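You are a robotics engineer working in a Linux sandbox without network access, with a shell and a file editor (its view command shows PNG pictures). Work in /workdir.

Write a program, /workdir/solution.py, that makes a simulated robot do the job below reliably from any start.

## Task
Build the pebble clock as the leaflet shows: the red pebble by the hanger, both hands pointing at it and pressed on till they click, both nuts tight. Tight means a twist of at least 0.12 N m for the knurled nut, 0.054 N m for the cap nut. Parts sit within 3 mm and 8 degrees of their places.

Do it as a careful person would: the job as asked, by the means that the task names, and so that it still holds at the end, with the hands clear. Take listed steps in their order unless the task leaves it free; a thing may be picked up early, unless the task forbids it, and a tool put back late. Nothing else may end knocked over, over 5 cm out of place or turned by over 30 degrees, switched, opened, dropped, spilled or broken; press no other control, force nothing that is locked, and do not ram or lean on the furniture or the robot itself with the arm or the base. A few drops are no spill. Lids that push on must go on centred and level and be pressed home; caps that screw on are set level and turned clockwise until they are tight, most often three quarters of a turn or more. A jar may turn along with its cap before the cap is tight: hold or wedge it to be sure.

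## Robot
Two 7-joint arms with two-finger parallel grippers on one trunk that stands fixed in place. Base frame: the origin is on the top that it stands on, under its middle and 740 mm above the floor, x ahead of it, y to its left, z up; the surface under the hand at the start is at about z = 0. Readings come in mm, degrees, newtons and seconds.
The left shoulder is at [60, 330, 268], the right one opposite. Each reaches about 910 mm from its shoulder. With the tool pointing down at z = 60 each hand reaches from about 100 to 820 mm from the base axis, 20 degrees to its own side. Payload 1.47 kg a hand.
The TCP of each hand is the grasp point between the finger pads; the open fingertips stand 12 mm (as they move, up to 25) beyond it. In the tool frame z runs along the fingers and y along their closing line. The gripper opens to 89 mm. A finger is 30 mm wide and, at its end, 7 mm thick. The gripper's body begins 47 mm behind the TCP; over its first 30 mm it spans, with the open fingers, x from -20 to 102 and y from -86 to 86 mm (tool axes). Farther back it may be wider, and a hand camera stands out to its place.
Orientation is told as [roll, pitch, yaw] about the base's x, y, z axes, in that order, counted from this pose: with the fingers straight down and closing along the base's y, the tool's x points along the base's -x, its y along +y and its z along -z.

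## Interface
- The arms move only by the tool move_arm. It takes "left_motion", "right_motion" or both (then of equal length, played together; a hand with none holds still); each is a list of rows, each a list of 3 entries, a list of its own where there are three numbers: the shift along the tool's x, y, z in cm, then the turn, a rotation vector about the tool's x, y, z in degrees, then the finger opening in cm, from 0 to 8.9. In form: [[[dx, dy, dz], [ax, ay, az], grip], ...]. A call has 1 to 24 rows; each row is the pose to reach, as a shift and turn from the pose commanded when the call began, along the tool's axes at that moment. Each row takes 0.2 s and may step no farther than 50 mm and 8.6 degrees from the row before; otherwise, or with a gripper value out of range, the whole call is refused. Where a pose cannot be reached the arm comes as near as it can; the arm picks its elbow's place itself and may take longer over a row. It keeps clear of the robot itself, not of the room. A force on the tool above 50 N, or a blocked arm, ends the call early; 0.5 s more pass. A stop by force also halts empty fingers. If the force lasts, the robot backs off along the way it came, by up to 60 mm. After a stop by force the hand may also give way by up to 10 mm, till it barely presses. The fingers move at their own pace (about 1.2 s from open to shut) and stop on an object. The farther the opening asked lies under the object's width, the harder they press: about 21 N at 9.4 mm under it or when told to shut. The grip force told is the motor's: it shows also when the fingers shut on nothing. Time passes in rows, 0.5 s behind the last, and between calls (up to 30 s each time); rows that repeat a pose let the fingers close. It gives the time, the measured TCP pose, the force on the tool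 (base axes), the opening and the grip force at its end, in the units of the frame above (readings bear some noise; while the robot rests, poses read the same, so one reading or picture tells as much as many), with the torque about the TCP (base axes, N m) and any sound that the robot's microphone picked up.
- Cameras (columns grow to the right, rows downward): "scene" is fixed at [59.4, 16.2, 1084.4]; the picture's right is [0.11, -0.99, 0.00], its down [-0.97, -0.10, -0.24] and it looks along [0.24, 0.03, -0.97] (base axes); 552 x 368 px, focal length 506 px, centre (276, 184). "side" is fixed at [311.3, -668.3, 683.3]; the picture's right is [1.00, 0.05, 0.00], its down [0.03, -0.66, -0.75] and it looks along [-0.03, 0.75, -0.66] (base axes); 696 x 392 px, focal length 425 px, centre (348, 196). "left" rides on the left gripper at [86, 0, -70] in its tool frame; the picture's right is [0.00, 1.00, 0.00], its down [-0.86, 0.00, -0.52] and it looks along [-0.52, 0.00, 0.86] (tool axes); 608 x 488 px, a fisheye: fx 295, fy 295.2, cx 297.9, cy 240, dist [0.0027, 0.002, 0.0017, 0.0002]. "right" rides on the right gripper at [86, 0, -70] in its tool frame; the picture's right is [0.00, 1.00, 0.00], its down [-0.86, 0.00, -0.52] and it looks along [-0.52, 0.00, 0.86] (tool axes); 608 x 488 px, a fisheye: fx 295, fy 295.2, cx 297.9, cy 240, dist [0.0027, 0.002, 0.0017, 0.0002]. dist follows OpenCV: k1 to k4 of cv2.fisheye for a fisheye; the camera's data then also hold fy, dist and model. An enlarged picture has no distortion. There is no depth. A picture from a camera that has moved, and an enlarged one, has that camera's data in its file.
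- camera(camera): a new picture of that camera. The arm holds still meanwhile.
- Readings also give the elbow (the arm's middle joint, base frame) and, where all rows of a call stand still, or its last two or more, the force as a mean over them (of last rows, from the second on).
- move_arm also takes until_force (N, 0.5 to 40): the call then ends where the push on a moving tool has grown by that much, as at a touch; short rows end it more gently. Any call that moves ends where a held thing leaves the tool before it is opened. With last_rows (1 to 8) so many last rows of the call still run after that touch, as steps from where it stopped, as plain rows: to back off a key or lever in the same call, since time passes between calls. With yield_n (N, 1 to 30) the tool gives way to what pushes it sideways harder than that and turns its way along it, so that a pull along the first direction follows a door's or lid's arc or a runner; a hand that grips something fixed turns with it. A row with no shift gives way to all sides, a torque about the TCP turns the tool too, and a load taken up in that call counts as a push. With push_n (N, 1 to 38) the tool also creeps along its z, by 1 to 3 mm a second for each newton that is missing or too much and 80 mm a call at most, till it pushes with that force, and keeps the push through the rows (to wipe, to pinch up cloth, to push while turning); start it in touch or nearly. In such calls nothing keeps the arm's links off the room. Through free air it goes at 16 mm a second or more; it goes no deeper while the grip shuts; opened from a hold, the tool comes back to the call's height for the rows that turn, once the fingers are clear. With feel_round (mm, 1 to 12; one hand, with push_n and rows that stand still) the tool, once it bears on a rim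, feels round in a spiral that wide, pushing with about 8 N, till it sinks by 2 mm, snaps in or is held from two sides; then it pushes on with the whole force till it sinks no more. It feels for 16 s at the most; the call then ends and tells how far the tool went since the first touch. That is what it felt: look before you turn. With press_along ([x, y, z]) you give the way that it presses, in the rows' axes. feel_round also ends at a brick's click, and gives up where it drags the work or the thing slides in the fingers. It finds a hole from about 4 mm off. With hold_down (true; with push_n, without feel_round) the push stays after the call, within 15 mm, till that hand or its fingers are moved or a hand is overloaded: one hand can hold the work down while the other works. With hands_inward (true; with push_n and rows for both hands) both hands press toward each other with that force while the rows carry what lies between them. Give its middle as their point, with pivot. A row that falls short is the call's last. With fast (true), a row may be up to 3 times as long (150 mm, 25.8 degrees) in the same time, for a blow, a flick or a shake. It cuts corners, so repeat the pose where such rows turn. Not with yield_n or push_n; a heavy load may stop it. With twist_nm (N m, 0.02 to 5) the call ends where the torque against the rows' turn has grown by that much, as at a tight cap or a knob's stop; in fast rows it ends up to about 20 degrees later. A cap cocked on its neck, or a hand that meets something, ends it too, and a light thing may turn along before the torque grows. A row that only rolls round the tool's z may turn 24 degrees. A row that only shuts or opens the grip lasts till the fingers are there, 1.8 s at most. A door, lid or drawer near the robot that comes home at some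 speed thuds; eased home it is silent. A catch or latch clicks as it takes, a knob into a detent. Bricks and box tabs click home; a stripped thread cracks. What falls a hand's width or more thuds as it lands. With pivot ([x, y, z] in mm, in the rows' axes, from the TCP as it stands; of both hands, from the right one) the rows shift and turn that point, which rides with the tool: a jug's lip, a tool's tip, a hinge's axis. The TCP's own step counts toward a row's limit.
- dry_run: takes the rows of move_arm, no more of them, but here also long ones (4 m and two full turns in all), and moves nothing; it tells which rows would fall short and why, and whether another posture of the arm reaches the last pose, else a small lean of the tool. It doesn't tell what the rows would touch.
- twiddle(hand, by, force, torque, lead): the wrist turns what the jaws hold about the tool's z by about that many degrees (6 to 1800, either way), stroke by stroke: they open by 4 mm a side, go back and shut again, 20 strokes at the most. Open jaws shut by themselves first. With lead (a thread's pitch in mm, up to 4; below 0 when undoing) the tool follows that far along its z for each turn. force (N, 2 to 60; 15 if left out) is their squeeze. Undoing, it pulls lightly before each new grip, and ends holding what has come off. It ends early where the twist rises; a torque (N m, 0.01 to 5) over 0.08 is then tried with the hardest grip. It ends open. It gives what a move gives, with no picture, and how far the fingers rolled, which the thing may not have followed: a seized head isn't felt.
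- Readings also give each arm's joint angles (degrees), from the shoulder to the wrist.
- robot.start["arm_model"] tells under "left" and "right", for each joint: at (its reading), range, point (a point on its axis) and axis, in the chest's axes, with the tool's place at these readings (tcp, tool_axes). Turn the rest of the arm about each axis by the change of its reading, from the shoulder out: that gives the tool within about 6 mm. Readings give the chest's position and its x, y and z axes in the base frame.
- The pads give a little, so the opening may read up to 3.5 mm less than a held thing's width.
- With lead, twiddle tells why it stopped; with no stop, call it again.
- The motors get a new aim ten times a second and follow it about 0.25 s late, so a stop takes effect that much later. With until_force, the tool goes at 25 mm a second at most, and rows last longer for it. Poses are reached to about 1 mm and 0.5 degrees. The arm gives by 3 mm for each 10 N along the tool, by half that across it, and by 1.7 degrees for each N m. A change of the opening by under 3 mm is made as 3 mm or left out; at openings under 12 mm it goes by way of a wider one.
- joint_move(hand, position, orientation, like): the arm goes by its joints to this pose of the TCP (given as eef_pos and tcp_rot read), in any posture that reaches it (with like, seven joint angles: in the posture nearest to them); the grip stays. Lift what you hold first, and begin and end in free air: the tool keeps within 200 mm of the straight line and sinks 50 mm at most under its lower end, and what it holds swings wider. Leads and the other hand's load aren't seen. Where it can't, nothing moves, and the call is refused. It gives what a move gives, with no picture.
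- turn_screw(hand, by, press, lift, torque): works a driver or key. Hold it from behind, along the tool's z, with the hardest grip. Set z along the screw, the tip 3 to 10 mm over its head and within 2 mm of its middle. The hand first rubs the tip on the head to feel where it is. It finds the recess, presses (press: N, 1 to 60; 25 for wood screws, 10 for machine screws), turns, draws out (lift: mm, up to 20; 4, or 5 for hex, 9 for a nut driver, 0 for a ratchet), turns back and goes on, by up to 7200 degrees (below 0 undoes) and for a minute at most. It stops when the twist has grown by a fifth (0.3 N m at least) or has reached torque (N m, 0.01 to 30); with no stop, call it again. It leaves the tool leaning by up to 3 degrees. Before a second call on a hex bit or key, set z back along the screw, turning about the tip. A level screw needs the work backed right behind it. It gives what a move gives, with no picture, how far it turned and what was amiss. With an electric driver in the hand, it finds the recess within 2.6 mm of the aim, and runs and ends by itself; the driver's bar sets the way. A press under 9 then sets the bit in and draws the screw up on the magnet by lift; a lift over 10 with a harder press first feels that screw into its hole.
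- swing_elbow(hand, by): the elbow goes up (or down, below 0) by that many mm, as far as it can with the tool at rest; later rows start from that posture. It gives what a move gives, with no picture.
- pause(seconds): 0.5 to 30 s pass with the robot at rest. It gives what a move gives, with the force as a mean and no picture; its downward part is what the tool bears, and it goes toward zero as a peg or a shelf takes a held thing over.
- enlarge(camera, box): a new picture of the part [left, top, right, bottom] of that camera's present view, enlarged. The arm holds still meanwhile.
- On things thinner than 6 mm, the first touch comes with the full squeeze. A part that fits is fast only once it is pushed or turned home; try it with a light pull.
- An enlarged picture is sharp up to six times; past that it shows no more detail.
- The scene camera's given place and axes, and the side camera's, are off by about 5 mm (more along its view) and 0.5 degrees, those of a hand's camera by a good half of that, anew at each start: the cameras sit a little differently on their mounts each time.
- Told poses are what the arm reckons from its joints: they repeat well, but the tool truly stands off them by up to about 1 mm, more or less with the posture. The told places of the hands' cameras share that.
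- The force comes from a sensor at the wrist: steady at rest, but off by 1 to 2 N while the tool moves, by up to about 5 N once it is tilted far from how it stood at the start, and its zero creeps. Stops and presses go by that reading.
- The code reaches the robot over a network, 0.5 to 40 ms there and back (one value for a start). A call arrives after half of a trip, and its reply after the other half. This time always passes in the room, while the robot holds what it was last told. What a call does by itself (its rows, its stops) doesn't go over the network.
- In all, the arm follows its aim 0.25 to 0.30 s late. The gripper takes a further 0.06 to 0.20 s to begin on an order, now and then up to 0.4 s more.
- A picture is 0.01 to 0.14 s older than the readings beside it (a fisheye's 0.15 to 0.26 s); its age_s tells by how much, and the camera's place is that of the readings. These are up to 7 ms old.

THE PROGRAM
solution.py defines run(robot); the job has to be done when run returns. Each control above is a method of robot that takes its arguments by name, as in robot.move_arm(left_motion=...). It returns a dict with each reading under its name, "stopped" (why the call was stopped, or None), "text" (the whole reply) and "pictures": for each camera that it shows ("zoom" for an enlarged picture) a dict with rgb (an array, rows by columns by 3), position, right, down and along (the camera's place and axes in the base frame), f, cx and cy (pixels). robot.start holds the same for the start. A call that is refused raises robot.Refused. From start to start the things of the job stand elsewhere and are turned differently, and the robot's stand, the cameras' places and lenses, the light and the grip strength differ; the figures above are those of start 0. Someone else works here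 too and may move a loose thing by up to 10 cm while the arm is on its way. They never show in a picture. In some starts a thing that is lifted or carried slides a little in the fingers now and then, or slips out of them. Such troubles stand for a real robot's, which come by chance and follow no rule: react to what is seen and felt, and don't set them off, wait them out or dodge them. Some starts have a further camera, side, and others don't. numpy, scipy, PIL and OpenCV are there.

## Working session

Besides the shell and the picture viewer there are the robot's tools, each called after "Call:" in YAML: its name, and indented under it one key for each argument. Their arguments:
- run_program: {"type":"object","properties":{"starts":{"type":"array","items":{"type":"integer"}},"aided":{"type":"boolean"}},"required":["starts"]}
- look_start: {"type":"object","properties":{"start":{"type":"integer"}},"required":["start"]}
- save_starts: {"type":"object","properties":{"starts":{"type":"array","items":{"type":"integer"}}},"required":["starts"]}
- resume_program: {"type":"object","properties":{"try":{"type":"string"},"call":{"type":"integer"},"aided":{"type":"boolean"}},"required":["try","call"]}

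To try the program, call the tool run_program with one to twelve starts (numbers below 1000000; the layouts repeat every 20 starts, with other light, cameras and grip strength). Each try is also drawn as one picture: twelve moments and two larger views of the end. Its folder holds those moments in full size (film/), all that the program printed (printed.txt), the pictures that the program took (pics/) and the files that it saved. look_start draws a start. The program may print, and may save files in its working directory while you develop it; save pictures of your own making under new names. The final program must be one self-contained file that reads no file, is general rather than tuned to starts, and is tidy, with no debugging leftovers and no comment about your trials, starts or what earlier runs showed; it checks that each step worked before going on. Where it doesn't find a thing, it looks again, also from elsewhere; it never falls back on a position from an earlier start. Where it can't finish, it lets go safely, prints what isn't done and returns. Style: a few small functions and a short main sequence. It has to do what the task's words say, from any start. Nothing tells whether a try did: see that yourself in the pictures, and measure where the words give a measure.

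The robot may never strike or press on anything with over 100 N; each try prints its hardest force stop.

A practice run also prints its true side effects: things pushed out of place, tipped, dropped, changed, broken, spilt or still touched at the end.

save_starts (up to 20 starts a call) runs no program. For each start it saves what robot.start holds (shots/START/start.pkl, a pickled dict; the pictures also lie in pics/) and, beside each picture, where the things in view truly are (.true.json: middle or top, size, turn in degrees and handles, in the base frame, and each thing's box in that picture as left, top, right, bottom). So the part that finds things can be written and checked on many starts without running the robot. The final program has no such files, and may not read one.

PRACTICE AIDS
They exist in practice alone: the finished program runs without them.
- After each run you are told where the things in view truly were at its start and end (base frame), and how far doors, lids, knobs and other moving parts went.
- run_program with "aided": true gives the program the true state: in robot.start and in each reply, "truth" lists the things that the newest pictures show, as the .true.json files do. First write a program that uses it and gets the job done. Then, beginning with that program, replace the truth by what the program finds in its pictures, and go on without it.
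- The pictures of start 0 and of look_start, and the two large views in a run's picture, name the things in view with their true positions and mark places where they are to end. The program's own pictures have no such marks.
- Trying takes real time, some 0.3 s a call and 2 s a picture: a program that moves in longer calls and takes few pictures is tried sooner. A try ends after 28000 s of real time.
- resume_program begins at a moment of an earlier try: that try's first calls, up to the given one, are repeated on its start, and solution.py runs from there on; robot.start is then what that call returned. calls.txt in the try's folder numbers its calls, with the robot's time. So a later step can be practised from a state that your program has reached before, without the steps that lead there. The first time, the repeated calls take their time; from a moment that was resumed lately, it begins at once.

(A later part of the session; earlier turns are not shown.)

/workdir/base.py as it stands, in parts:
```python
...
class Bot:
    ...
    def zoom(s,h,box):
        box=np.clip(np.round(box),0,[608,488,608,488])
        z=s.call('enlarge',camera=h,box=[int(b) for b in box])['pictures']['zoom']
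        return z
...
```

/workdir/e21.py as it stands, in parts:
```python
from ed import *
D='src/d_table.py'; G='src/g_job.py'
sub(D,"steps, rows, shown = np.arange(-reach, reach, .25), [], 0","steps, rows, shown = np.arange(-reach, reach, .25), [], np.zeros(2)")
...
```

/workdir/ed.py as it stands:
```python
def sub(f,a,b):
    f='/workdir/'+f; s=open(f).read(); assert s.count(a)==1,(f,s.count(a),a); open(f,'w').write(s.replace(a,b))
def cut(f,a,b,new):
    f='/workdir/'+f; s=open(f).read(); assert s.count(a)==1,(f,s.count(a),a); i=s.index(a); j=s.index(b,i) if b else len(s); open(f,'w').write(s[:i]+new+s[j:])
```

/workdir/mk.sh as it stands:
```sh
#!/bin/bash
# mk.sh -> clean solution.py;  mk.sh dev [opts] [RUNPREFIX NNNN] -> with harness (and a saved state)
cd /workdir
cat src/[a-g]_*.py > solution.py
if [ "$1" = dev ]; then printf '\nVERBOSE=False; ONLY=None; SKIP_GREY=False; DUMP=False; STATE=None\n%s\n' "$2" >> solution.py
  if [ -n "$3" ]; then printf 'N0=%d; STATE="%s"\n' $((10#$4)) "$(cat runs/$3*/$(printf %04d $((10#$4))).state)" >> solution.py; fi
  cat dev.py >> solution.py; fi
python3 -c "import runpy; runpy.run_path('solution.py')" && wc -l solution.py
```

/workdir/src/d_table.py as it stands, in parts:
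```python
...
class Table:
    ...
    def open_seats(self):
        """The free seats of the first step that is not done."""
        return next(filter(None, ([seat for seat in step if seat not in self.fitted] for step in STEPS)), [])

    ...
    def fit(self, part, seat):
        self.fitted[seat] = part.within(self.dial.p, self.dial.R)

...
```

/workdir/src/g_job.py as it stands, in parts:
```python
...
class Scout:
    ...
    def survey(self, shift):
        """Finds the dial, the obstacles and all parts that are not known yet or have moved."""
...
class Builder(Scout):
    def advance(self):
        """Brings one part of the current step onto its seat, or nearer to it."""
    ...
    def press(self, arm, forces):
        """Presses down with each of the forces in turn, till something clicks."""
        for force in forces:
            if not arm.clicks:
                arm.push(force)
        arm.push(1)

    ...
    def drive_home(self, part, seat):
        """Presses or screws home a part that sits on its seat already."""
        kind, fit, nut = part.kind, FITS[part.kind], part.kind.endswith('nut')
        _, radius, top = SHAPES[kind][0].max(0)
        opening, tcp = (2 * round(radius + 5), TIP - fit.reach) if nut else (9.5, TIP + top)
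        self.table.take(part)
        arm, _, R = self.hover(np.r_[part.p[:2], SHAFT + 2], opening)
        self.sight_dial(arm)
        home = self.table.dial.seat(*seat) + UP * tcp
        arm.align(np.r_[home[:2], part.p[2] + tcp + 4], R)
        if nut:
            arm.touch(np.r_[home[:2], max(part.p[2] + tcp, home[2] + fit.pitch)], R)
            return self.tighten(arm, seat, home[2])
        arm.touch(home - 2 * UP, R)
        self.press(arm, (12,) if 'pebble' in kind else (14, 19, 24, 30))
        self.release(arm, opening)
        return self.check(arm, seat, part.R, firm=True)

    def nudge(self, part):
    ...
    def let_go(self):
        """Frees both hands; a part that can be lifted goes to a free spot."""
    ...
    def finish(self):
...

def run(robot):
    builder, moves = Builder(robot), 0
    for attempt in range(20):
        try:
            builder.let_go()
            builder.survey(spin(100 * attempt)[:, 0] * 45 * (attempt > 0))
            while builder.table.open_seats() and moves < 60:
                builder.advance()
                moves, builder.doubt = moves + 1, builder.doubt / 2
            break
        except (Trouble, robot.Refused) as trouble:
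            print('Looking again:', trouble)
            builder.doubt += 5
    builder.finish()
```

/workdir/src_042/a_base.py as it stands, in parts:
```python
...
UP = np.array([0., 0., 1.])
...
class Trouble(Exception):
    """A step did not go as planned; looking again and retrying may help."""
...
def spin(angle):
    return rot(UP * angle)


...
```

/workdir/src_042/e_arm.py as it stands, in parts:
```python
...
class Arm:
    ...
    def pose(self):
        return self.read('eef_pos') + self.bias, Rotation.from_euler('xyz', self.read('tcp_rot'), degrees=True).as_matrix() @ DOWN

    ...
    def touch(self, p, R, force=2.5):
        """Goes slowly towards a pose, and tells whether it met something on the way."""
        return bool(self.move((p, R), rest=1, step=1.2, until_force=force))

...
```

View /tmp/m.png

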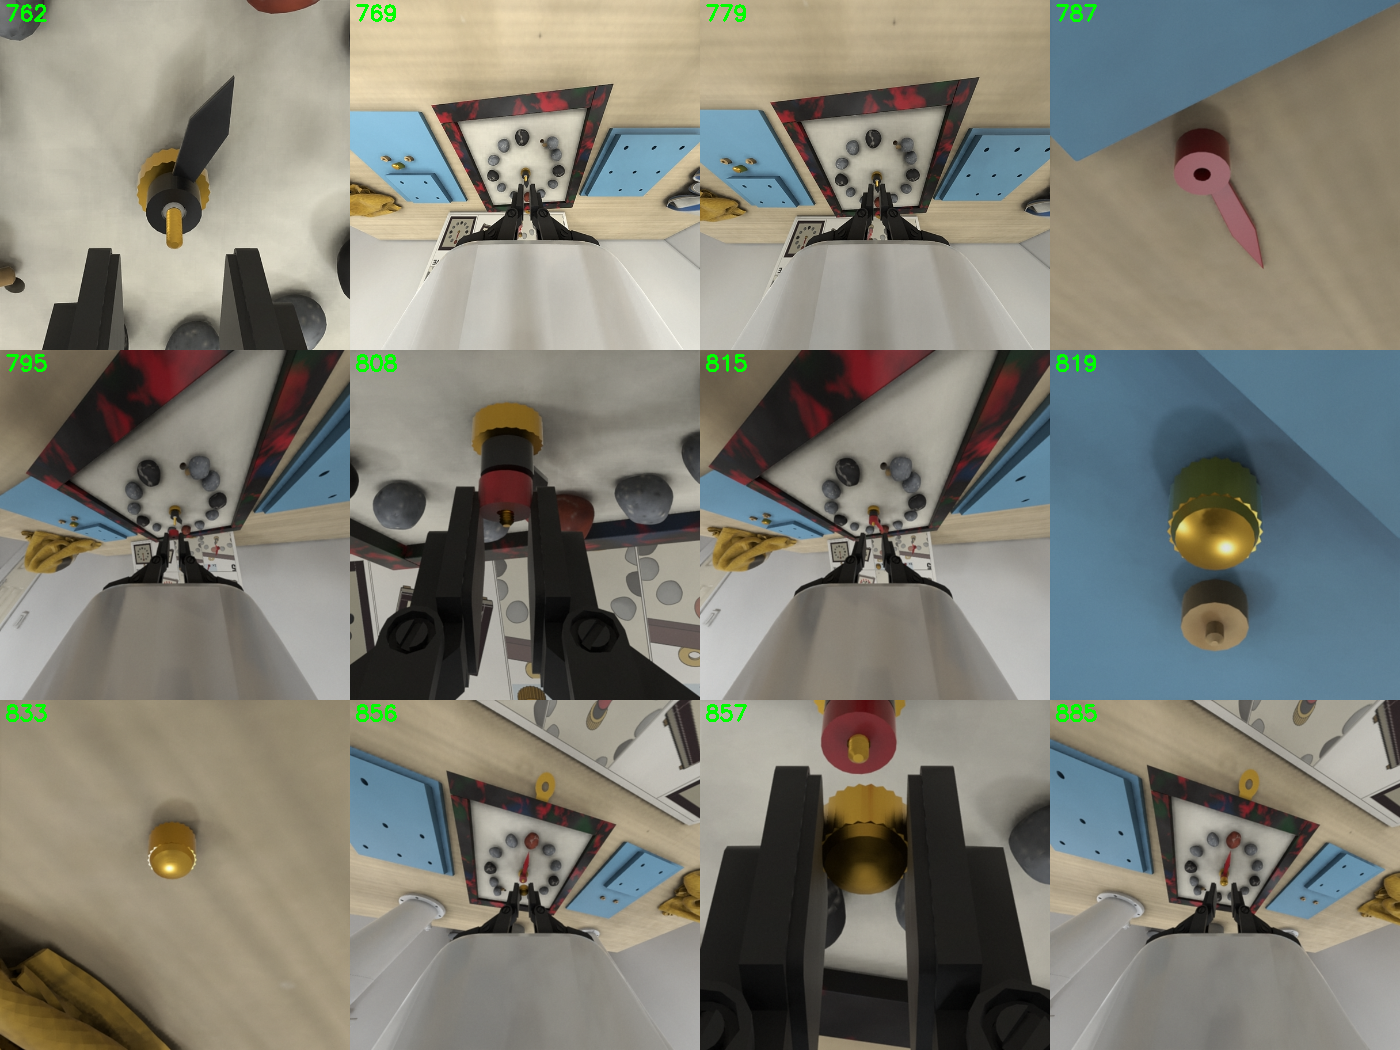

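```bash
cd /workdir && ls runs/042_start5/pics | grep -E "^(7[0-9][0-9]|69[0-9])_zoom.png" | tr '\n' ' '; python3 -c "
import cv2,glob,numpy as np
F=sorted(f for f in glob.glob('runs/042_start5/pics/*zoom.png') if 695<int(f.split('/')[-1].split('_')[0])<765)[-12:]
I=[cv2.putText(cv2.resize(cv2.imread(f),(350,350)),f.split('/')[-1],(5,20),0,.7,(0,255,0),2) for f in F]
while len(I)<12: I.append(I[0]*0)
cv2.imwrite('/tmp/m.png',np.vstack([np.hstack(I[k:k+4]) for k in (0,4,8)]))"
```

```text
700_zoom.png 701_zoom.png 704_zoom.png 715_zoom.png 716_zoom.png 727_zoom.png 728_zoom.png 732_zoom.png 740_zoom.png 741_zoom.png 754_zoom.png 761_zoom.png 762_zoom.png 767_zoom.png 770_zoom.png 773_zoom.png 776_zoom.png 782_zoom.png 785_zoom.png 788_zoom.png 791_zoom.png 796_zoom.png 799_zoom.png 
```

View /tmp/m.png

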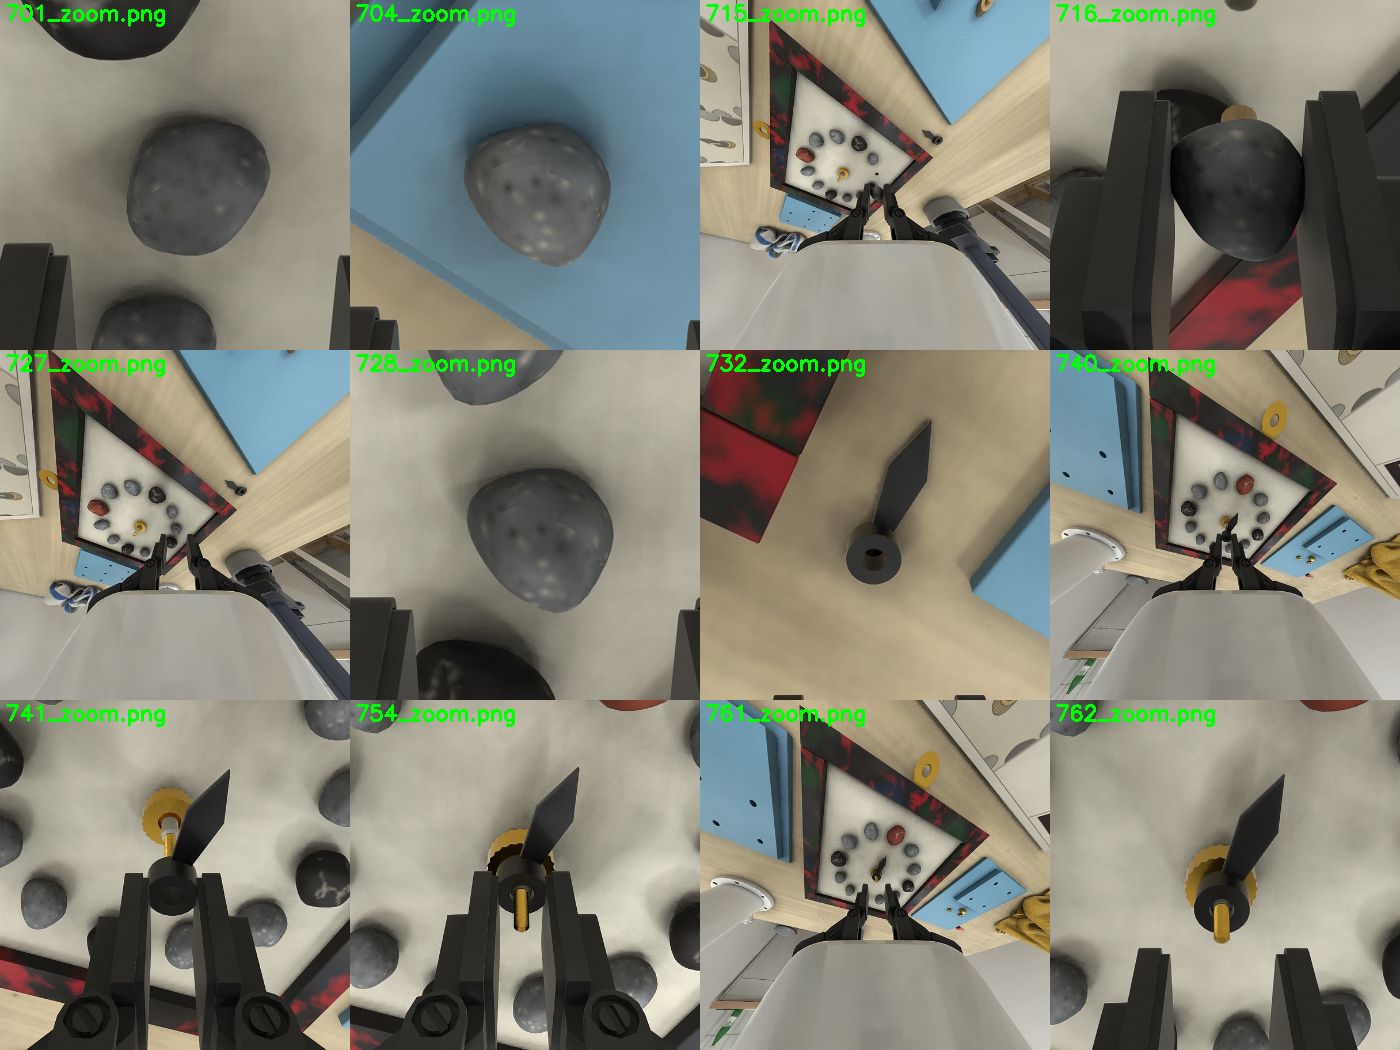

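```bash
cd /workdir && python3 - <<'E'
from ed import *
sub('src/g_job.py',"""        arm.touch(home - 2 * UP, R)
        self.press(arm, (12,) if 'pebble' in kind else (14, 19, 24, 30))
""","""        arm.touch(home - 2 * UP, R)
        if arm.pose()[0][2] > home[2] + fit.home:
            raise Trouble(f'the fingers met something over the {kind}')
        self.press(arm, (12,) if 'pebble' in kind else (14, 20, 27, 34))
""")
cut('src/g_job.py','def run(robot):',None,'''def run(robot):
    builder, moves = Builder(robot), 0
    for attempt in range(24):
        try:
            builder.let_go()
            builder.survey(spin(100 * attempt)[:, 0] * 45 * (attempt > 0))
            if not builder.table.open_seats() or moves >= 70:
                break
            while builder.table.open_seats() and moves < 70:
                builder.advance()
                moves, builder.doubt = moves + 1, builder.doubt / 2
        except (Trouble, robot.Refused) as trouble:
            print('Looking again:', trouble)
            builder.doubt += 5
    builder.finish()
''')
E
./mk.sh dev ""
```

```text
1710 solution.py
```

Call:
run_program:
  starts: [25,30,29,31,32,34,35,36,37,38,39,23]
  aided: true

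```text
start 25: the program ran to its end; ended at 1535 s after 833 calls; force stops 0; side effects: none; picture: runs/044_start25/film.png
truly, at the start (base frame, mm): clock dial middle [326.0, 55.0, 33.0], turned -85.0 degrees; pegged pebble middle [349.0, -200.0, 24.0], turned -152.0 degrees; pegged pebble middle [264.0, 366.0, 23.0], turned 85.0 degrees; pegged pebble middle [264.0, 310.0, 23.0], turned -155.0 degrees; pegged pebble middle [349.0, -260.0, 24.0], turned 14.0 degrees; pegged pebble middle [264.0, 254.0, 23.0], turned 43.0 degrees; pegged pebble middle [320.0, 366.0, 23.0], turned -129.0 degrees; pegged pebble middle [444.0, -192.0, 14.0], turned -139.0 degrees; pegged pebble middle [320.0, 310.0, 23.0], turned -136.0 degrees; pegged pebble middle [320.0, 254.0, 23.0], turned 129.0 degrees; pegged pebble middle [496.0, -234.0, 14.0], turned -3.0 degrees; pegged pebble middle [376.0, 366.0, 23.0], turned 177.0 degrees; pegged pebble middle [376.0, 310.0, 23.0], turned -177.0 degrees; knurled nut middle [290.0, -208.0, 18.0], turned 90.0 degrees; hour hand middle [215.0, -104.0, 5.0], turned -80.0 degrees; minute hand middle [230.0, -367.0, 5.0], turned 173.0 degrees
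truly, at the end (base frame, mm): clock dial middle [325.0, 55.0, 33.0], turned -85.0 degrees; pegged pebble middle [379.0, 60.0, 38.0], turned -166.0 degrees; pegged pebble middle [273.0, 110.0, 37.0], turned 85.0 degrees; pegged pebble middle [367.0, 93.0, 37.0], turned -155.0 degrees; pegged pebble middle [243.0, 48.0, 38.0], turned 13.0 degrees; pegged pebble middle [372.0, 24.0, 37.0], turned 47.0 degrees; pegged pebble middle [255.0, 15.0, 37.0], turned -96.0 degrees; pegged pebble middle [306.0, 122.0, 38.0], turned -140.0 degrees; pegged pebble middle [350.0, -2.0, 37.0], turned -179.0 degrees; pegged pebble middle [283.0, -8.0, 37.0], turned 130.0 degrees; pegged pebble middle [316.0, -15.0, 38.0], turned 171.0 degrees; pegged pebble middle [250.0, 83.0, 37.0], turned -168.0 degrees; pegged pebble middle [340.0, 115.0, 37.0], turned 119.0 degrees; knurled nut middle [311.0, 54.0, 38.0], turned 90.0 degrees; hour hand middle [326.0, 55.0, 48.0], turned -85.0 degrees; minute hand middle [334.0, 57.0, 57.0], turned -82.0 degrees
the cap nut is no longer where it was x1
The clock is built. x1
1266  1535 end

start 30: the program ran to its end; ended at 1488 s after 806 calls; force stops 0; side effects: none; picture: runs/044_start30/film.png
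truly, at the start (base frame, mm): clock dial middle [296.0, 48.0, 33.0], turned -92.0 degrees; pegged pebble middle [358.0, -221.0, 24.0], turned -157.0 degrees; pegged pebble middle [264.0, 366.0, 23.0], turned 85.0 degrees; pegged pebble middle [264.0, 310.0, 23.0], turned -155.0 degrees; pegged pebble middle [353.0, -281.0, 24.0], turned 9.0 degrees; pegged pebble middle [264.0, 254.0, 23.0], turned 43.0 degrees; pegged pebble middle [320.0, 366.0, 23.0], turned -129.0 degrees; pegged pebble middle [401.0, -106.0, 14.0], turned 96.0 degrees; pegged pebble middle [320.0, 310.0, 23.0], turned -136.0 degrees; pegged pebble middle [320.0, 254.0, 23.0], turned 129.0 degrees; pegged pebble middle [456.0, -306.0, 14.0], turned 55.0 degrees; pegged pebble middle [376.0, 366.0, 23.0], turned 177.0 degrees; pegged pebble middle [376.0, 310.0, 23.0], turned -177.0 degrees; knurled nut middle [298.0, -224.0, 18.0], turned 86.0 degrees; hour hand middle [203.0, -142.0, 6.0], turned 95.0 degrees; minute hand middle [226.0, -308.0, 13.0], turned -81.0 degrees
truly, at the end (base frame, mm): clock dial middle [296.0, 47.0, 33.0], turned -92.0 degrees; pegged pebble middle [350.0, 45.0, 38.0], turned -167.0 degrees; pegged pebble middle [340.0, 11.0, 37.0], turned 145.0 degrees; pegged pebble middle [342.0, 80.0, 37.0], turned -174.0 degrees; pegged pebble middle [214.0, 50.0, 38.0], turned 10.0 degrees; pegged pebble middle [223.0, 16.0, 37.0], turned 53.0 degrees; pegged pebble middle [224.0, 84.0, 37.0], turned -139.0 degrees; pegged pebble middle [280.0, -22.0, 38.0], turned 96.0 degrees; pegged pebble middle [251.0, 108.0, 37.0], turned -137.0 degrees; pegged pebble middle [313.0, -13.0, 37.0], turned 132.0 degrees; pegged pebble middle [285.0, 116.0, 38.0], turned -20.0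 degrees; pegged pebble middle [246.0, -10.0, 37.0], turned 112.0 degrees; pegged pebble middle [319.0, 104.0, 37.0], turned 142.0 degrees; knurled nut middle [282.0, 47.0, 38.0], turned 85.0 degrees; hour hand middle [297.0, 47.0, 48.0], turned -91.0 degrees; minute hand middle [305.0, 47.0, 57.0], turned -91.0 degrees
The clock is built. x1
1248  1488 end

start 29: the program ran to its end; ended at 1444 s after 796 calls; force stops 0; side effects: none; picture: runs/044_start29/film.png
truly, at the start (base frame, mm): clock dial middle [341.0, 37.0, 33.0], turned -91.0 degrees; pegged pebble middle [349.0, -200.0, 24.0], turned -152.0 degrees; pegged pebble middle [264.0, 366.0, 23.0], turned 85.0 degrees; pegged pebble middle [264.0, 310.0, 23.0], turned -155.0 degrees; pegged pebble middle [349.0, -260.0, 24.0], turned 14.0 degrees; pegged pebble middle [264.0, 254.0, 23.0], turned 43.0 degrees; pegged pebble middle [320.0, 366.0, 23.0], turned -129.0 degrees; pegged pebble middle [421.0, -158.0, 22.0], turned 92.0 degrees; pegged pebble middle [320.0, 310.0, 23.0], turned -136.0 degrees; pegged pebble middle [320.0, 254.0, 23.0], turned 129.0 degrees; pegged pebble middle [457.0, -240.0, 14.0], turned 17.0 degrees; pegged pebble middle [376.0, 366.0, 23.0], turned 177.0 degrees; pegged pebble middle [376.0, 310.0, 23.0], turned -177.0 degrees; knurled nut middle [290.0, -208.0, 18.0], turned 90.0 degrees; hour hand middle [241.0, -125.0, 10.0], turned -17.0 degrees; minute hand middle [290.0, -396.0, 5.0], turned -93.0 degrees
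truly, at the end (base frame, mm): clock dial middle [341.0, 36.0, 33.0], turned -90.0 degrees; pegged pebble middle [394.0, 36.0, 38.0], turned -152.0 degrees; pegged pebble middle [386.0, 69.0, 37.0], turned 56.0 degrees; pegged pebble middle [292.0, 96.0, 37.0], turned -161.0 degrees; pegged pebble middle [326.0, -32.0, 38.0], turned 14.0 degrees; pegged pebble middle [268.0, 3.0, 37.0], turned 28.0 degrees; pegged pebble middle [268.0, 71.0, 37.0], turned -156.0 degrees; pegged pebble middle [259.0, 37.0, 38.0], turned 92.0 degrees; pegged pebble middle [385.0, 2.0, 37.0], turned 180.0 degrees; pegged pebble middle [361.0, 95.0, 37.0], turned 129.0 degrees; pegged pebble middle [326.0, 104.0, 38.0], turned 16.0 degrees; pegged pebble middle [293.0, -22.0, 37.0], turned 132.0 degrees; pegged pebble middle [361.0, -23.0, 37.0], turned 170.0 degrees; knurled nut middle [326.0, 36.0, 38.0], turned 88.0 degrees; hour hand middle [342.0, 37.0, 48.0], turned -88.0 degrees; minute hand middle [350.0, 36.0, 57.0], turned -90.0 degrees
the hour hand is no longer where it was x1
The clock is built. x1
1204  1443 end

start 31: the program ran to its end; ended at 1869 s after 1057 calls; force stops 0; side effects: none; picture: runs/044_start31/film.png
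truly, at the start (base frame, mm): clock dial middle [270.0, 40.0, 33.0], turned 82.0 degrees; pegged pebble middle [350.0, -200.0, 24.0], turned -152.0 degrees; pegged pebble middle [264.0, 366.0, 23.0], turned 85.0 degrees; pegged pebble middle [264.0, 310.0, 23.0], turned -155.0 degrees; pegged pebble middle [308.0, -249.0, 22.0], turned -17.0 degrees; pegged pebble middle [264.0, 254.0, 23.0], turned 43.0 degrees; pegged pebble middle [320.0, 366.0, 23.0], turned -129.0 degrees; pegged pebble middle [461.0, -214.0, 14.0], turned -148.0 degrees; pegged pebble middle [320.0, 310.0, 23.0], turned -136.0 degrees; pegged pebble middle [320.0, 254.0, 23.0], turned 129.0 degrees; pegged pebble middle [478.0, -269.0, 14.0], turned 93.0 degrees; pegged pebble middle [376.0, 366.0, 23.0], turned 177.0 degrees; pegged pebble middle [376.0, 310.0, 23.0], turned -177.0 degrees; knurled nut middle [290.0, -208.0, 18.0], turned 90.0 degrees; hour hand middle [239.0, -130.0, 10.0], turned 108.0 degrees; minute hand middle [181.0, -374.0, 5.0], turned 39.0 degrees
truly, at the end (base frame, mm): clock dial middle [267.0, 41.0, 33.0], turned 81.0 degrees; pegged pebble middle [215.0, 50.0, 38.0], turned -153.0 degrees; pegged pebble middle [258.0, 102.0, 37.0], turned 88.0 degrees; pegged pebble middle [346.0, 64.0, 37.0], turned 157.0 degrees; pegged pebble middle [272.0, -28.0, 38.0], turned -18.0 degrees; pegged pebble middle [325.0, 92.0, 37.0], turned 57.0 degrees; pegged pebble middle [219.0, 15.0, 37.0], turned -107.0 degrees; pegged pebble middle [293.0, 106.0, 38.0], turned -148.0 degrees; pegged pebble middle [239.0, -15.0, 37.0], turned -105.0 degrees; pegged pebble middle [306.0, -24.0, 37.0], turned 132.0 degrees; pegged pebble middle [349.0, 29.0, 38.0], turned 19.0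 degrees; pegged pebble middle [228.0, 81.0, 37.0], turned -143.0 degrees; pegged pebble middle [335.0, -3.0, 37.0], turned -174.0 degrees; knurled nut middle [282.0, 39.0, 38.0], turned 130.0 degrees; hour hand middle [267.0, 41.0, 48.0], turned 80.0 degrees; minute hand middle [259.0, 42.0, 57.0], turned 82.0 degrees
the left camera could not be calibrated x1
The clock is built. x1
1515  1869 end

start 32: the program ran to its end; ended at 1644 s after 916 calls; force stops 0; side effects: none; picture: runs/044_start32/film.png
truly, at the start (base frame, mm): clock dial middle [307.0, 40.0, 33.0], turned -89.0 degrees; pegged pebble middle [349.0, -200.0, 24.0], turned -152.0 degrees; pegged pebble middle [264.0, 366.0, 23.0], turned 85.0 degrees; pegged pebble middle [264.0, 310.0, 23.0], turned -155.0 degrees; pegged pebble middle [349.0, -260.0, 24.0], turned 14.0 degrees; pegged pebble middle [264.0, 254.0, 23.0], turned 43.0 degrees; pegged pebble middle [320.0, 366.0, 23.0], turned -129.0 degrees; pegged pebble middle [398.0, -147.0, 22.0], turned -104.0 degrees; pegged pebble middle [320.0, 310.0, 23.0], turned -136.0 degrees; pegged pebble middle [320.0, 254.0, 23.0], turned 129.0 degrees; pegged pebble middle [454.0, -225.0, 14.0], turned -64.0 degrees; pegged pebble middle [376.0, 366.0, 23.0], turned 177.0 degrees; pegged pebble middle [376.0, 310.0, 23.0], turned -177.0 degrees; knurled nut middle [290.0, -208.0, 18.0], turned 90.0 degrees; hour hand middle [237.0, -116.0, 5.0], turned 69.0 degrees; minute hand middle [341.0, -368.0, 5.0], turned 157.0 degrees
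truly, at the end (base frame, mm): clock dial middle [307.0, 39.0, 33.0], turned -89.0 degrees; pegged pebble middle [360.0, 40.0, 38.0], turned -123.0 degrees; pegged pebble middle [257.0, 98.0, 37.0], turned 85.0 degrees; pegged pebble middle [350.0, 75.0, 37.0], turned -155.0 degrees; pegged pebble middle [293.0, -28.0, 38.0], turned 14.0 degrees; pegged pebble middle [235.0, 4.0, 37.0], turned 44.0 degrees; pegged pebble middle [258.0, -20.0, 37.0], turned -65.0 degrees; pegged pebble middle [225.0, 39.0, 38.0], turned -104.0 degrees; pegged pebble middle [325.0, 99.0, 37.0], turned -71.0 degrees; pegged pebble middle [351.0, 5.0, 37.0], turned -30.0 degrees; pegged pebble middle [293.0, 108.0, 38.0], turned -139.0 degrees; pegged pebble middle [328.0, -19.0, 37.0], turned 163.0 degrees; pegged pebble middle [234.0, 72.0, 37.0], turned 123.0 degrees; knurled nut middle [292.0, 39.0, 38.0], turned 101.0 degrees; hour hand middle [308.0, 40.0, 48.0], turned -88.0 degrees; minute hand middle [316.0, 39.0, 57.0], turned -91.0 degrees
the hour hand was not found x1
The clock is built. x1
1378  1644 end

start 34: the program ran to its end; ended at 1651 s after 896 calls; force stops 0; side effects: none; picture: runs/044_start34/film.png
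truly, at the start (base frame, mm): clock dial middle [326.0, 30.0, 33.0], turned 8.0 degrees; pegged pebble middle [349.0, -200.0, 24.0], turned -152.0 degrees; pegged pebble middle [264.0, 366.0, 23.0], turned 85.0 degrees; pegged pebble middle [264.0, 310.0, 23.0], turned -155.0 degrees; pegged pebble middle [349.0, -260.0, 24.0], turned 14.0 degrees; pegged pebble middle [264.0, 254.0, 23.0], turned 43.0 degrees; pegged pebble middle [320.0, 366.0, 23.0], turned -129.0 degrees; pegged pebble middle [465.0, -180.0, 14.0], turned -19.0 degrees; pegged pebble middle [320.0, 310.0, 23.0], turned -136.0 degrees; pegged pebble middle [320.0, 254.0, 23.0], turned 129.0 degrees; pegged pebble middle [446.0, -267.0, 14.0], turned -90.0 degrees; pegged pebble middle [376.0, 366.0, 23.0], turned 177.0 degrees; pegged pebble middle [376.0, 310.0, 23.0], turned -177.0 degrees; knurled nut middle [290.0, -208.0, 18.0], turned 90.0 degrees; hour hand middle [242.0, -160.0, 13.0], turned -1.0 degrees; minute hand middle [268.0, -430.0, 5.0], turned -173.0 degrees
truly, at the end (base frame, mm): clock dial middle [326.0, 32.0, 33.0], turned 8.0 degrees; pegged pebble middle [318.0, 84.0, 38.0], turned -137.0 degrees; pegged pebble middle [276.0, -25.0, 37.0], turned 41.0 degrees; pegged pebble middle [286.0, 71.0, 37.0], turned -65.0 degrees; pegged pebble middle [261.0, 8.0, 38.0], turned 14.0 degrees; pegged pebble middle [382.0, 60.0, 37.0], turned 43.0 degrees; pegged pebble middle [392.0, -8.0, 37.0], turned -126.0 degrees; pegged pebble middle [339.0, -49.0, 38.0], turned -139.0 degrees; pegged pebble middle [265.0, 43.0, 37.0], turned -135.0 degrees; pegged pebble middle [303.0, -45.0, 37.0], turned 132.0 degrees; pegged pebble middle [396.0, 26.0, 38.0], turned 90.0 degrees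; pegged pebble middle [371.0, -35.0, 37.0], turned 180.0 degrees; pegged pebble middle [354.0, 81.0, 37.0], turned 126.0 degrees; knurled nut middle [329.0, 17.0, 38.0], turned 103.0 degrees; hour hand middle [326.0, 32.0, 48.0], turned 8.0 degrees; minute hand middle [326.0, 40.0, 57.0], turned 7.0 degrees
the black pebble is no longer where it was x1
the hour hand is no longer where it was x1
The clock is built. x1
1342  1651 end

start 35: the program ran to its end; ended at 1400 s after 739 calls; force stops 0; side effects: none; picture: runs/044_start35/film.png
truly, at the start (base frame, mm): clock dial middle [317.0, 50.0, 33.0], turned -88.0 degrees; pegged pebble middle [260.0, -123.0, 14.0], turned 41.0 degrees; pegged pebble middle [264.0, 366.0, 23.0], turned 85.0 degrees; pegged pebble middle [264.0, 310.0, 23.0], turned -155.0 degrees; pegged pebble middle [344.0, -275.0, 24.0], turned 16.0 degrees; pegged pebble middle [264.0, 254.0, 23.0], turned 43.0 degrees; pegged pebble middle [320.0, 366.0, 23.0], turned -129.0 degrees; pegged pebble middle [438.0, -163.0, 14.0], turned -158.0 degrees; pegged pebble middle [320.0, 310.0, 23.0], turned -136.0 degrees; pegged pebble middle [320.0, 254.0, 23.0], turned 129.0 degrees; pegged pebble middle [483.0, -250.0, 14.0], turned -47.0 degrees; pegged pebble middle [376.0, 366.0, 23.0], turned 177.0 degrees; pegged pebble middle [376.0, 310.0, 23.0], turned -177.0 degrees; knurled nut middle [283.0, -225.0, 18.0], turned 92.0 degrees; hour hand middle [158.0, -108.0, 5.0], turned 116.0 degrees; minute hand middle [203.0, -361.0, 10.0], turned -10.0 degrees
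truly, at the end (base frame, mm): clock dial middle [316.0, 51.0, 33.0], turned -89.0 degrees; pegged pebble middle [369.0, 52.0, 38.0], turned 45.0 degrees; pegged pebble middle [360.0, 85.0, 37.0], turned 70.0 degrees; pegged pebble middle [266.0, 108.0, 37.0], turned -141.0 degrees; pegged pebble middle [232.0, 48.0, 38.0], turned 16.0 degrees; pegged pebble middle [243.0, 14.0, 37.0], turned 48.0 degrees; pegged pebble middle [361.0, 18.0, 37.0], turned -143.0 degrees; pegged pebble middle [300.0, 118.0, 38.0], turned -144.0 degrees; pegged pebble middle [337.0, -7.0, 37.0], turned 168.0 degrees; pegged pebble middle [270.0, -10.0, 37.0], turned 118.0 degrees; pegged pebble middle [303.0, -18.0, 38.0], turned -47.0 degrees; pegged pebble middle [334.0, 110.0, 37.0], turned 118.0 degrees; pegged pebble middle [242.0, 84.0, 37.0], turned -161.0 degrees; knurled nut middle [301.0, 50.0, 38.0], turned 97.0 degrees; hour hand middle [316.0, 51.0, 48.0], turned -87.0 degrees; minute hand middle [324.0, 50.0, 57.0], turned -91.0 degrees
The clock is built. x1
1175  1400 end

start 36: the program ran to its end; ended at 1389 s after 761 calls; force stops 0; side effects: none; picture: runs/044_start36/film.png
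truly, at the start (base frame, mm): clock dial middle [333.0, 68.0, 33.0], turned -88.0 degrees; pegged pebble middle [351.0, -215.0, 24.0], turned -149.0 degrees; pegged pebble middle [264.0, 366.0, 23.0], turned 85.0 degrees; pegged pebble middle [264.0, 310.0, 23.0], turned -155.0 degrees; pegged pebble middle [354.0, -275.0, 24.0], turned 17.0 degrees; pegged pebble middle [264.0, 254.0, 23.0], turned 43.0 degrees; pegged pebble middle [320.0, 366.0, 23.0], turned -129.0 degrees; pegged pebble middle [467.0, -73.0, 10.0], turned -81.0 degrees; pegged pebble middle [320.0, 310.0, 23.0], turned -136.0 degrees; pegged pebble middle [320.0, 254.0, 23.0], turned 129.0 degrees; pegged pebble middle [458.0, -253.0, 14.0], turned 51.0 degrees; pegged pebble middle [376.0, 366.0, 23.0], turned 177.0 degrees; pegged pebble middle [376.0, 310.0, 23.0], turned -177.0 degrees; knurled nut middle [292.0, -226.0, 18.0], turned 93.0 degrees; hour hand middle [154.0, -77.0, 5.0], turned -66.0 degrees; minute hand middle [254.0, -357.0, 10.0], turned 12.0 degrees
truly, at the end (base frame, mm): clock dial middle [331.0, 67.0, 33.0], turned -88.0 degrees; pegged pebble middle [384.0, 69.0, 38.0], turned -119.0 degrees; pegged pebble middle [374.0, 103.0, 37.0], turned 56.0 degrees; pegged pebble middle [280.0, 124.0, 37.0], turned -141.0 degrees; pegged pebble middle [313.0, 134.0, 38.0], turned 17.0 degrees; pegged pebble middle [377.0, 34.0, 37.0], turned 30.0 degrees; pegged pebble middle [347.0, 127.0, 37.0], turned -114.0 degrees; pegged pebble middle [319.0, -1.0, 38.0], turned -91.0 degrees; pegged pebble middle [258.0, 31.0, 37.0], turned -135.0 degrees; pegged pebble middle [285.0, 7.0, 37.0], turned 130.0 degrees; pegged pebble middle [248.0, 64.0, 38.0], turned 51.0 degrees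; pegged pebble middle [352.0, 9.0, 37.0], turned 165.0 degrees; pegged pebble middle [256.0, 98.0, 37.0], turned -161.0 degrees; knurled nut middle [316.0, 66.0, 38.0], turned 92.0 degrees; hour hand middle [331.0, 67.0, 48.0], turned -87.0 degrees; minute hand middle [339.0, 69.0, 57.0], turned -85.0 degrees
The clock is built. x1
1156  1389 end

start 37: the program ran to its end; ended at 1407 s after 731 calls; force stops 0; side effects: none; picture: runs/044_start37/film.png
truly, at the start (base frame, mm): clock dial middle [298.0, 44.0, 33.0], turned -94.0 degrees; pegged pebble middle [349.0, -200.0, 24.0], turned -152.0 degrees; pegged pebble middle [264.0, 366.0, 23.0], turned 85.0 degrees; pegged pebble middle [264.0, 310.0, 23.0], turned -155.0 degrees; pegged pebble middle [349.0, -260.0, 24.0], turned 14.0 degrees; pegged pebble middle [264.0, 254.0, 23.0], turned 43.0 degrees; pegged pebble middle [320.0, 366.0, 23.0], turned -129.0 degrees; pegged pebble middle [470.0, -119.0, 14.0], turned -160.0 degrees; pegged pebble middle [320.0, 310.0, 23.0], turned -136.0 degrees; pegged pebble middle [320.0, 254.0, 23.0], turned 129.0 degrees; pegged pebble middle [463.0, -294.0, 9.0], turned 124.0 degrees; pegged pebble middle [376.0, 366.0, 23.0], turned 177.0 degrees; pegged pebble middle [376.0, 310.0, 23.0], turned -177.0 degrees; knurled nut middle [290.0, -208.0, 18.0], turned 90.0 degrees; hour hand middle [130.0, -171.0, 5.0], turned 141.0 degrees; minute hand middle [255.0, -302.0, 13.0], turned -90.0 degrees
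truly, at the end (base frame, mm): clock dial middle [297.0, 44.0, 33.0], turned -94.0 degrees; pegged pebble middle [351.0, 41.0, 38.0], turned 149.0 degrees; pegged pebble middle [339.0, 6.0, 37.0], turned 130.0 degrees; pegged pebble middle [245.0, -12.0, 37.0], turned -155.0 degrees; pegged pebble middle [287.0, 112.0, 38.0], turned -47.0 degrees; pegged pebble middle [222.0, 14.0, 37.0], turned 49.0 degrees; pegged pebble middle [312.0, -17.0, 37.0], turned -69.0 degrees; pegged pebble middle [216.0, 50.0, 38.0], turned -145.0 degrees; pegged pebble middle [252.0, 106.0, 37.0], turned -136.0 degrees; pegged pebble middle [321.0, 101.0, 37.0], turned 134.0 degrees; pegged pebble middle [278.0, -23.0, 38.0], turned -130.0 degrees; pegged pebble middle [227.0, 84.0, 37.0], turned -165.0 degrees; pegged pebble middle [344.0, 75.0, 37.0], turned -111.0 degrees; knurled nut middle [283.0, 45.0, 38.0], turned 91.0 degrees; hour hand middle [298.0, 44.0, 48.0], turned -94.0 degrees; minute hand middle [306.0, 43.0, 57.0], turned -95.0 degrees
The clock is built. x1
1173  1406 end

start 38: the program ran to its end; ended at 1374 s after 734 calls; force stops 0; side effects: none; picture: runs/044_start38/film.png
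truly, at the start (base frame, mm): clock dial middle [318.0, 14.0, 33.0], turned -90.0 degrees; pegged pebble middle [350.0, -250.0, 24.0], turned -152.0 degrees; pegged pebble middle [264.0, 316.0, 23.0], turned 85.0 degrees; pegged pebble middle [264.0, 260.0, 23.0], turned -155.0 degrees; pegged pebble middle [350.0, -310.0, 24.0], turned 14.0 degrees; pegged pebble middle [264.0, 204.0, 23.0], turned 43.0 degrees; pegged pebble middle [320.0, 316.0, 23.0], turned -129.0 degrees; pegged pebble middle [441.0, -190.0, 14.0], turned 98.0 degrees; pegged pebble middle [320.0, 260.0, 23.0], turned -136.0 degrees; pegged pebble middle [320.0, 204.0, 23.0], turned 129.0 degrees; pegged pebble middle [464.0, -299.0, 14.0], turned -172.0 degrees; pegged pebble middle [376.0, 316.0, 23.0], turned 177.0 degrees; pegged pebble middle [376.0, 260.0, 23.0], turned -177.0 degrees; knurled nut middle [290.0, -258.0, 18.0], turned 90.0 degrees; hour hand middle [161.0, -167.0, 5.0], turned -52.0 degrees; minute hand middle [252.0, -436.0, 5.0], turned 80.0 degrees
truly, at the end (base frame, mm): clock dial middle [320.0, 13.0, 33.0], turned -90.0 degrees; pegged pebble middle [373.0, 14.0, 38.0], turned 178.0 degrees; pegged pebble middle [271.0, 71.0, 37.0], turned 86.0 degrees; pegged pebble middle [246.0, 47.0, 37.0], turned -166.0 degrees; pegged pebble middle [305.0, 82.0, 38.0], turned -46.0 degrees; pegged pebble middle [272.0, -46.0, 37.0], turned 43.0 degrees; pegged pebble middle [247.0, -21.0, 37.0], turned -144.0 degrees; pegged pebble middle [305.0, -56.0, 38.0], turned 98.0 degrees; pegged pebble middle [364.0, -20.0, 37.0], turned -128.0 degrees; pegged pebble middle [338.0, 72.0, 37.0], turned 145.0 degrees; pegged pebble middle [237.0, 13.0, 38.0], turned -171.0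 degrees; pegged pebble middle [364.0, 48.0, 37.0], turned -138.0 degrees; pegged pebble middle [340.0, -46.0, 37.0], turned 175.0 degrees; knurled nut middle [305.0, 13.0, 38.0], turned 86.0 degrees; hour hand middle [320.0, 13.0, 48.0], turned -89.0 degrees; minute hand middle [328.0, 13.0, 57.0], turned -89.0 degrees
The clock is built. x1
1179  1374 end

start 39: the program ran to its end; ended at 10730 s after 6891 calls; force stops 0; side effects: none; picture: runs/044_start39/film.png
truly, at the start (base frame, mm): clock dial middle [317.0, 106.0, 33.0], turned 173.0 degrees; pegged pebble middle [298.0, -156.0, 17.0], turned 62.0 degrees; pegged pebble middle [264.0, 416.0, 23.0], turned 85.0 degrees; pegged pebble middle [264.0, 360.0, 23.0], turned -155.0 degrees; pegged pebble middle [330.0, -205.0, 24.0], turned 12.0 degrees; pegged pebble middle [264.0, 304.0, 23.0], turned 43.0 degrees; pegged pebble middle [320.0, 416.0, 23.0], turned -129.0 degrees; pegged pebble middle [464.0, -126.0, 14.0], turned -74.0 degrees; pegged pebble middle [320.0, 360.0, 23.0], turned -136.0 degrees; pegged pebble middle [320.0, 304.0, 23.0], turned 129.0 degrees; pegged pebble middle [387.0, -207.0, 24.0], turned -99.0 degrees; pegged pebble middle [376.0, 416.0, 23.0], turned 177.0 degrees; pegged pebble middle [376.0, 360.0, 23.0], turned -177.0 degrees; knurled nut middle [271.0, -151.0, 18.0], turned 93.0 degrees; hour hand middle [189.0, -101.0, 13.0], turned -114.0 degrees; minute hand middle [278.0, -337.0, 5.0], turned 93.0 degrees
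truly, at the end (base frame, mm): clock dial middle [316.0, 106.0, 33.0], turned 173.0 degrees; pegged pebble middle [310.0, 53.0, 38.0], turned 27.0 degrees; pegged pebble middle [398.0, 94.0, 47.0], turned 108.0 degrees; pegged pebble middle [373.0, 80.0, 37.0], turned -146.0 degrees; pegged pebble middle [250.0, 128.0, 38.0], turned 12.0 degrees; pegged pebble middle [357.0, 65.0, 43.0], turned 68.0 degrees; pegged pebble middle [276.0, 65.0, 37.0], turned -81.0 degrees; pegged pebble middle [326.0, 188.0, 38.0], turned 167.0 degrees; pegged pebble middle [291.0, 182.0, 37.0], turned -136.0 degrees; pegged pebble middle [359.0, 175.0, 37.0], turned 130.0 degrees; pegged pebble middle [384.0, 113.0, 38.0], turned -69.0 degrees; pegged pebble middle [343.0, 57.0, 37.0], turned -55.0 degrees; pegged pebble middle [317.0, 25.0, 44.0], turned -168.0 degrees; knurled nut middle [317.0, 120.0, 38.0], turned 105.0 degrees; hour hand middle [189.0, -101.0, 13.0], turned -114.0 degrees; minute hand middle [278.0, -337.0, 5.0], turned 93.0 degrees
the grey pebble is not where it was let go x5
the grey pebble does not go on x3
the grey pebble was not found x16
Not done: grey pebble, grey pebble, grey pebble, grey pebble, grey pebble, grey pebble, hour hand, minute hand x1
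7968 10730 end

start 23: the program ran to its end; ended at 1332 s after 736 calls; force stops 0; side effects: none; picture: runs/044_start23/film.png
truly, at the start (base frame, mm): clock dial middle [341.0, 68.0, 33.0], turned -95.0 degrees; pegged pebble middle [341.0, -222.0, 24.0], turned -157.0 degrees; pegged pebble middle [264.0, 366.0, 23.0], turned 85.0 degrees; pegged pebble middle [264.0, 310.0, 23.0], turned -155.0 degrees; pegged pebble middle [336.0, -282.0, 24.0], turned 10.0 degrees; pegged pebble middle [264.0, 254.0, 23.0], turned 43.0 degrees; pegged pebble middle [320.0, 366.0, 23.0], turned -129.0 degrees; pegged pebble middle [418.0, -111.0, 14.0], turned 42.0 degrees; pegged pebble middle [320.0, 310.0, 23.0], turned -136.0 degrees; pegged pebble middle [320.0, 254.0, 23.0], turned 129.0 degrees; pegged pebble middle [481.0, -230.0, 14.0], turned 42.0 degrees; pegged pebble middle [376.0, 366.0, 23.0], turned 177.0 degrees; pegged pebble middle [376.0, 310.0, 23.0], turned -177.0 degrees; knurled nut middle [281.0, -226.0, 18.0], turned 86.0 degrees; hour hand middle [227.0, -155.0, 13.0], turned -60.0 degrees; minute hand middle [244.0, -332.0, 13.0], turned -96.0 degrees
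truly, at the end (base frame, mm): clock dial middle [339.0, 68.0, 33.0], turned -94.0 degrees; pegged pebble middle [392.0, 64.0, 38.0], turned 175.0 degrees; pegged pebble middle [296.0, 130.0, 37.0], turned 85.0 degrees; pegged pebble middle [287.0, 14.0, 37.0], turned -156.0 degrees; pegged pebble middle [319.0, 1.0, 38.0], turned 25.0 degrees; pegged pebble middle [381.0, 31.0, 37.0], turned 46.0 degrees; pegged pebble middle [263.0, 39.0, 37.0], turned -129.0 degrees; pegged pebble middle [256.0, 73.0, 38.0], turned 42.0 degrees; pegged pebble middle [385.0, 99.0, 37.0], turned -135.0 degrees; pegged pebble middle [355.0, 8.0, 37.0], turned 163.0 degrees; pegged pebble middle [329.0, 136.0, 38.0], turned -18.0 degrees; pegged pebble middle [363.0, 125.0, 37.0], turned 113.0 degrees; pegged pebble middle [269.0, 108.0, 37.0], turned 153.0 degrees; knurled nut middle [324.0, 69.0, 38.0], turned 89.0 degrees; hour hand middle [340.0, 68.0, 48.0], turned -94.0 degrees; minute hand middle [348.0, 68.0, 57.0], turned -93.0 degrees
The clock is built. x1
1134  1332 end
```

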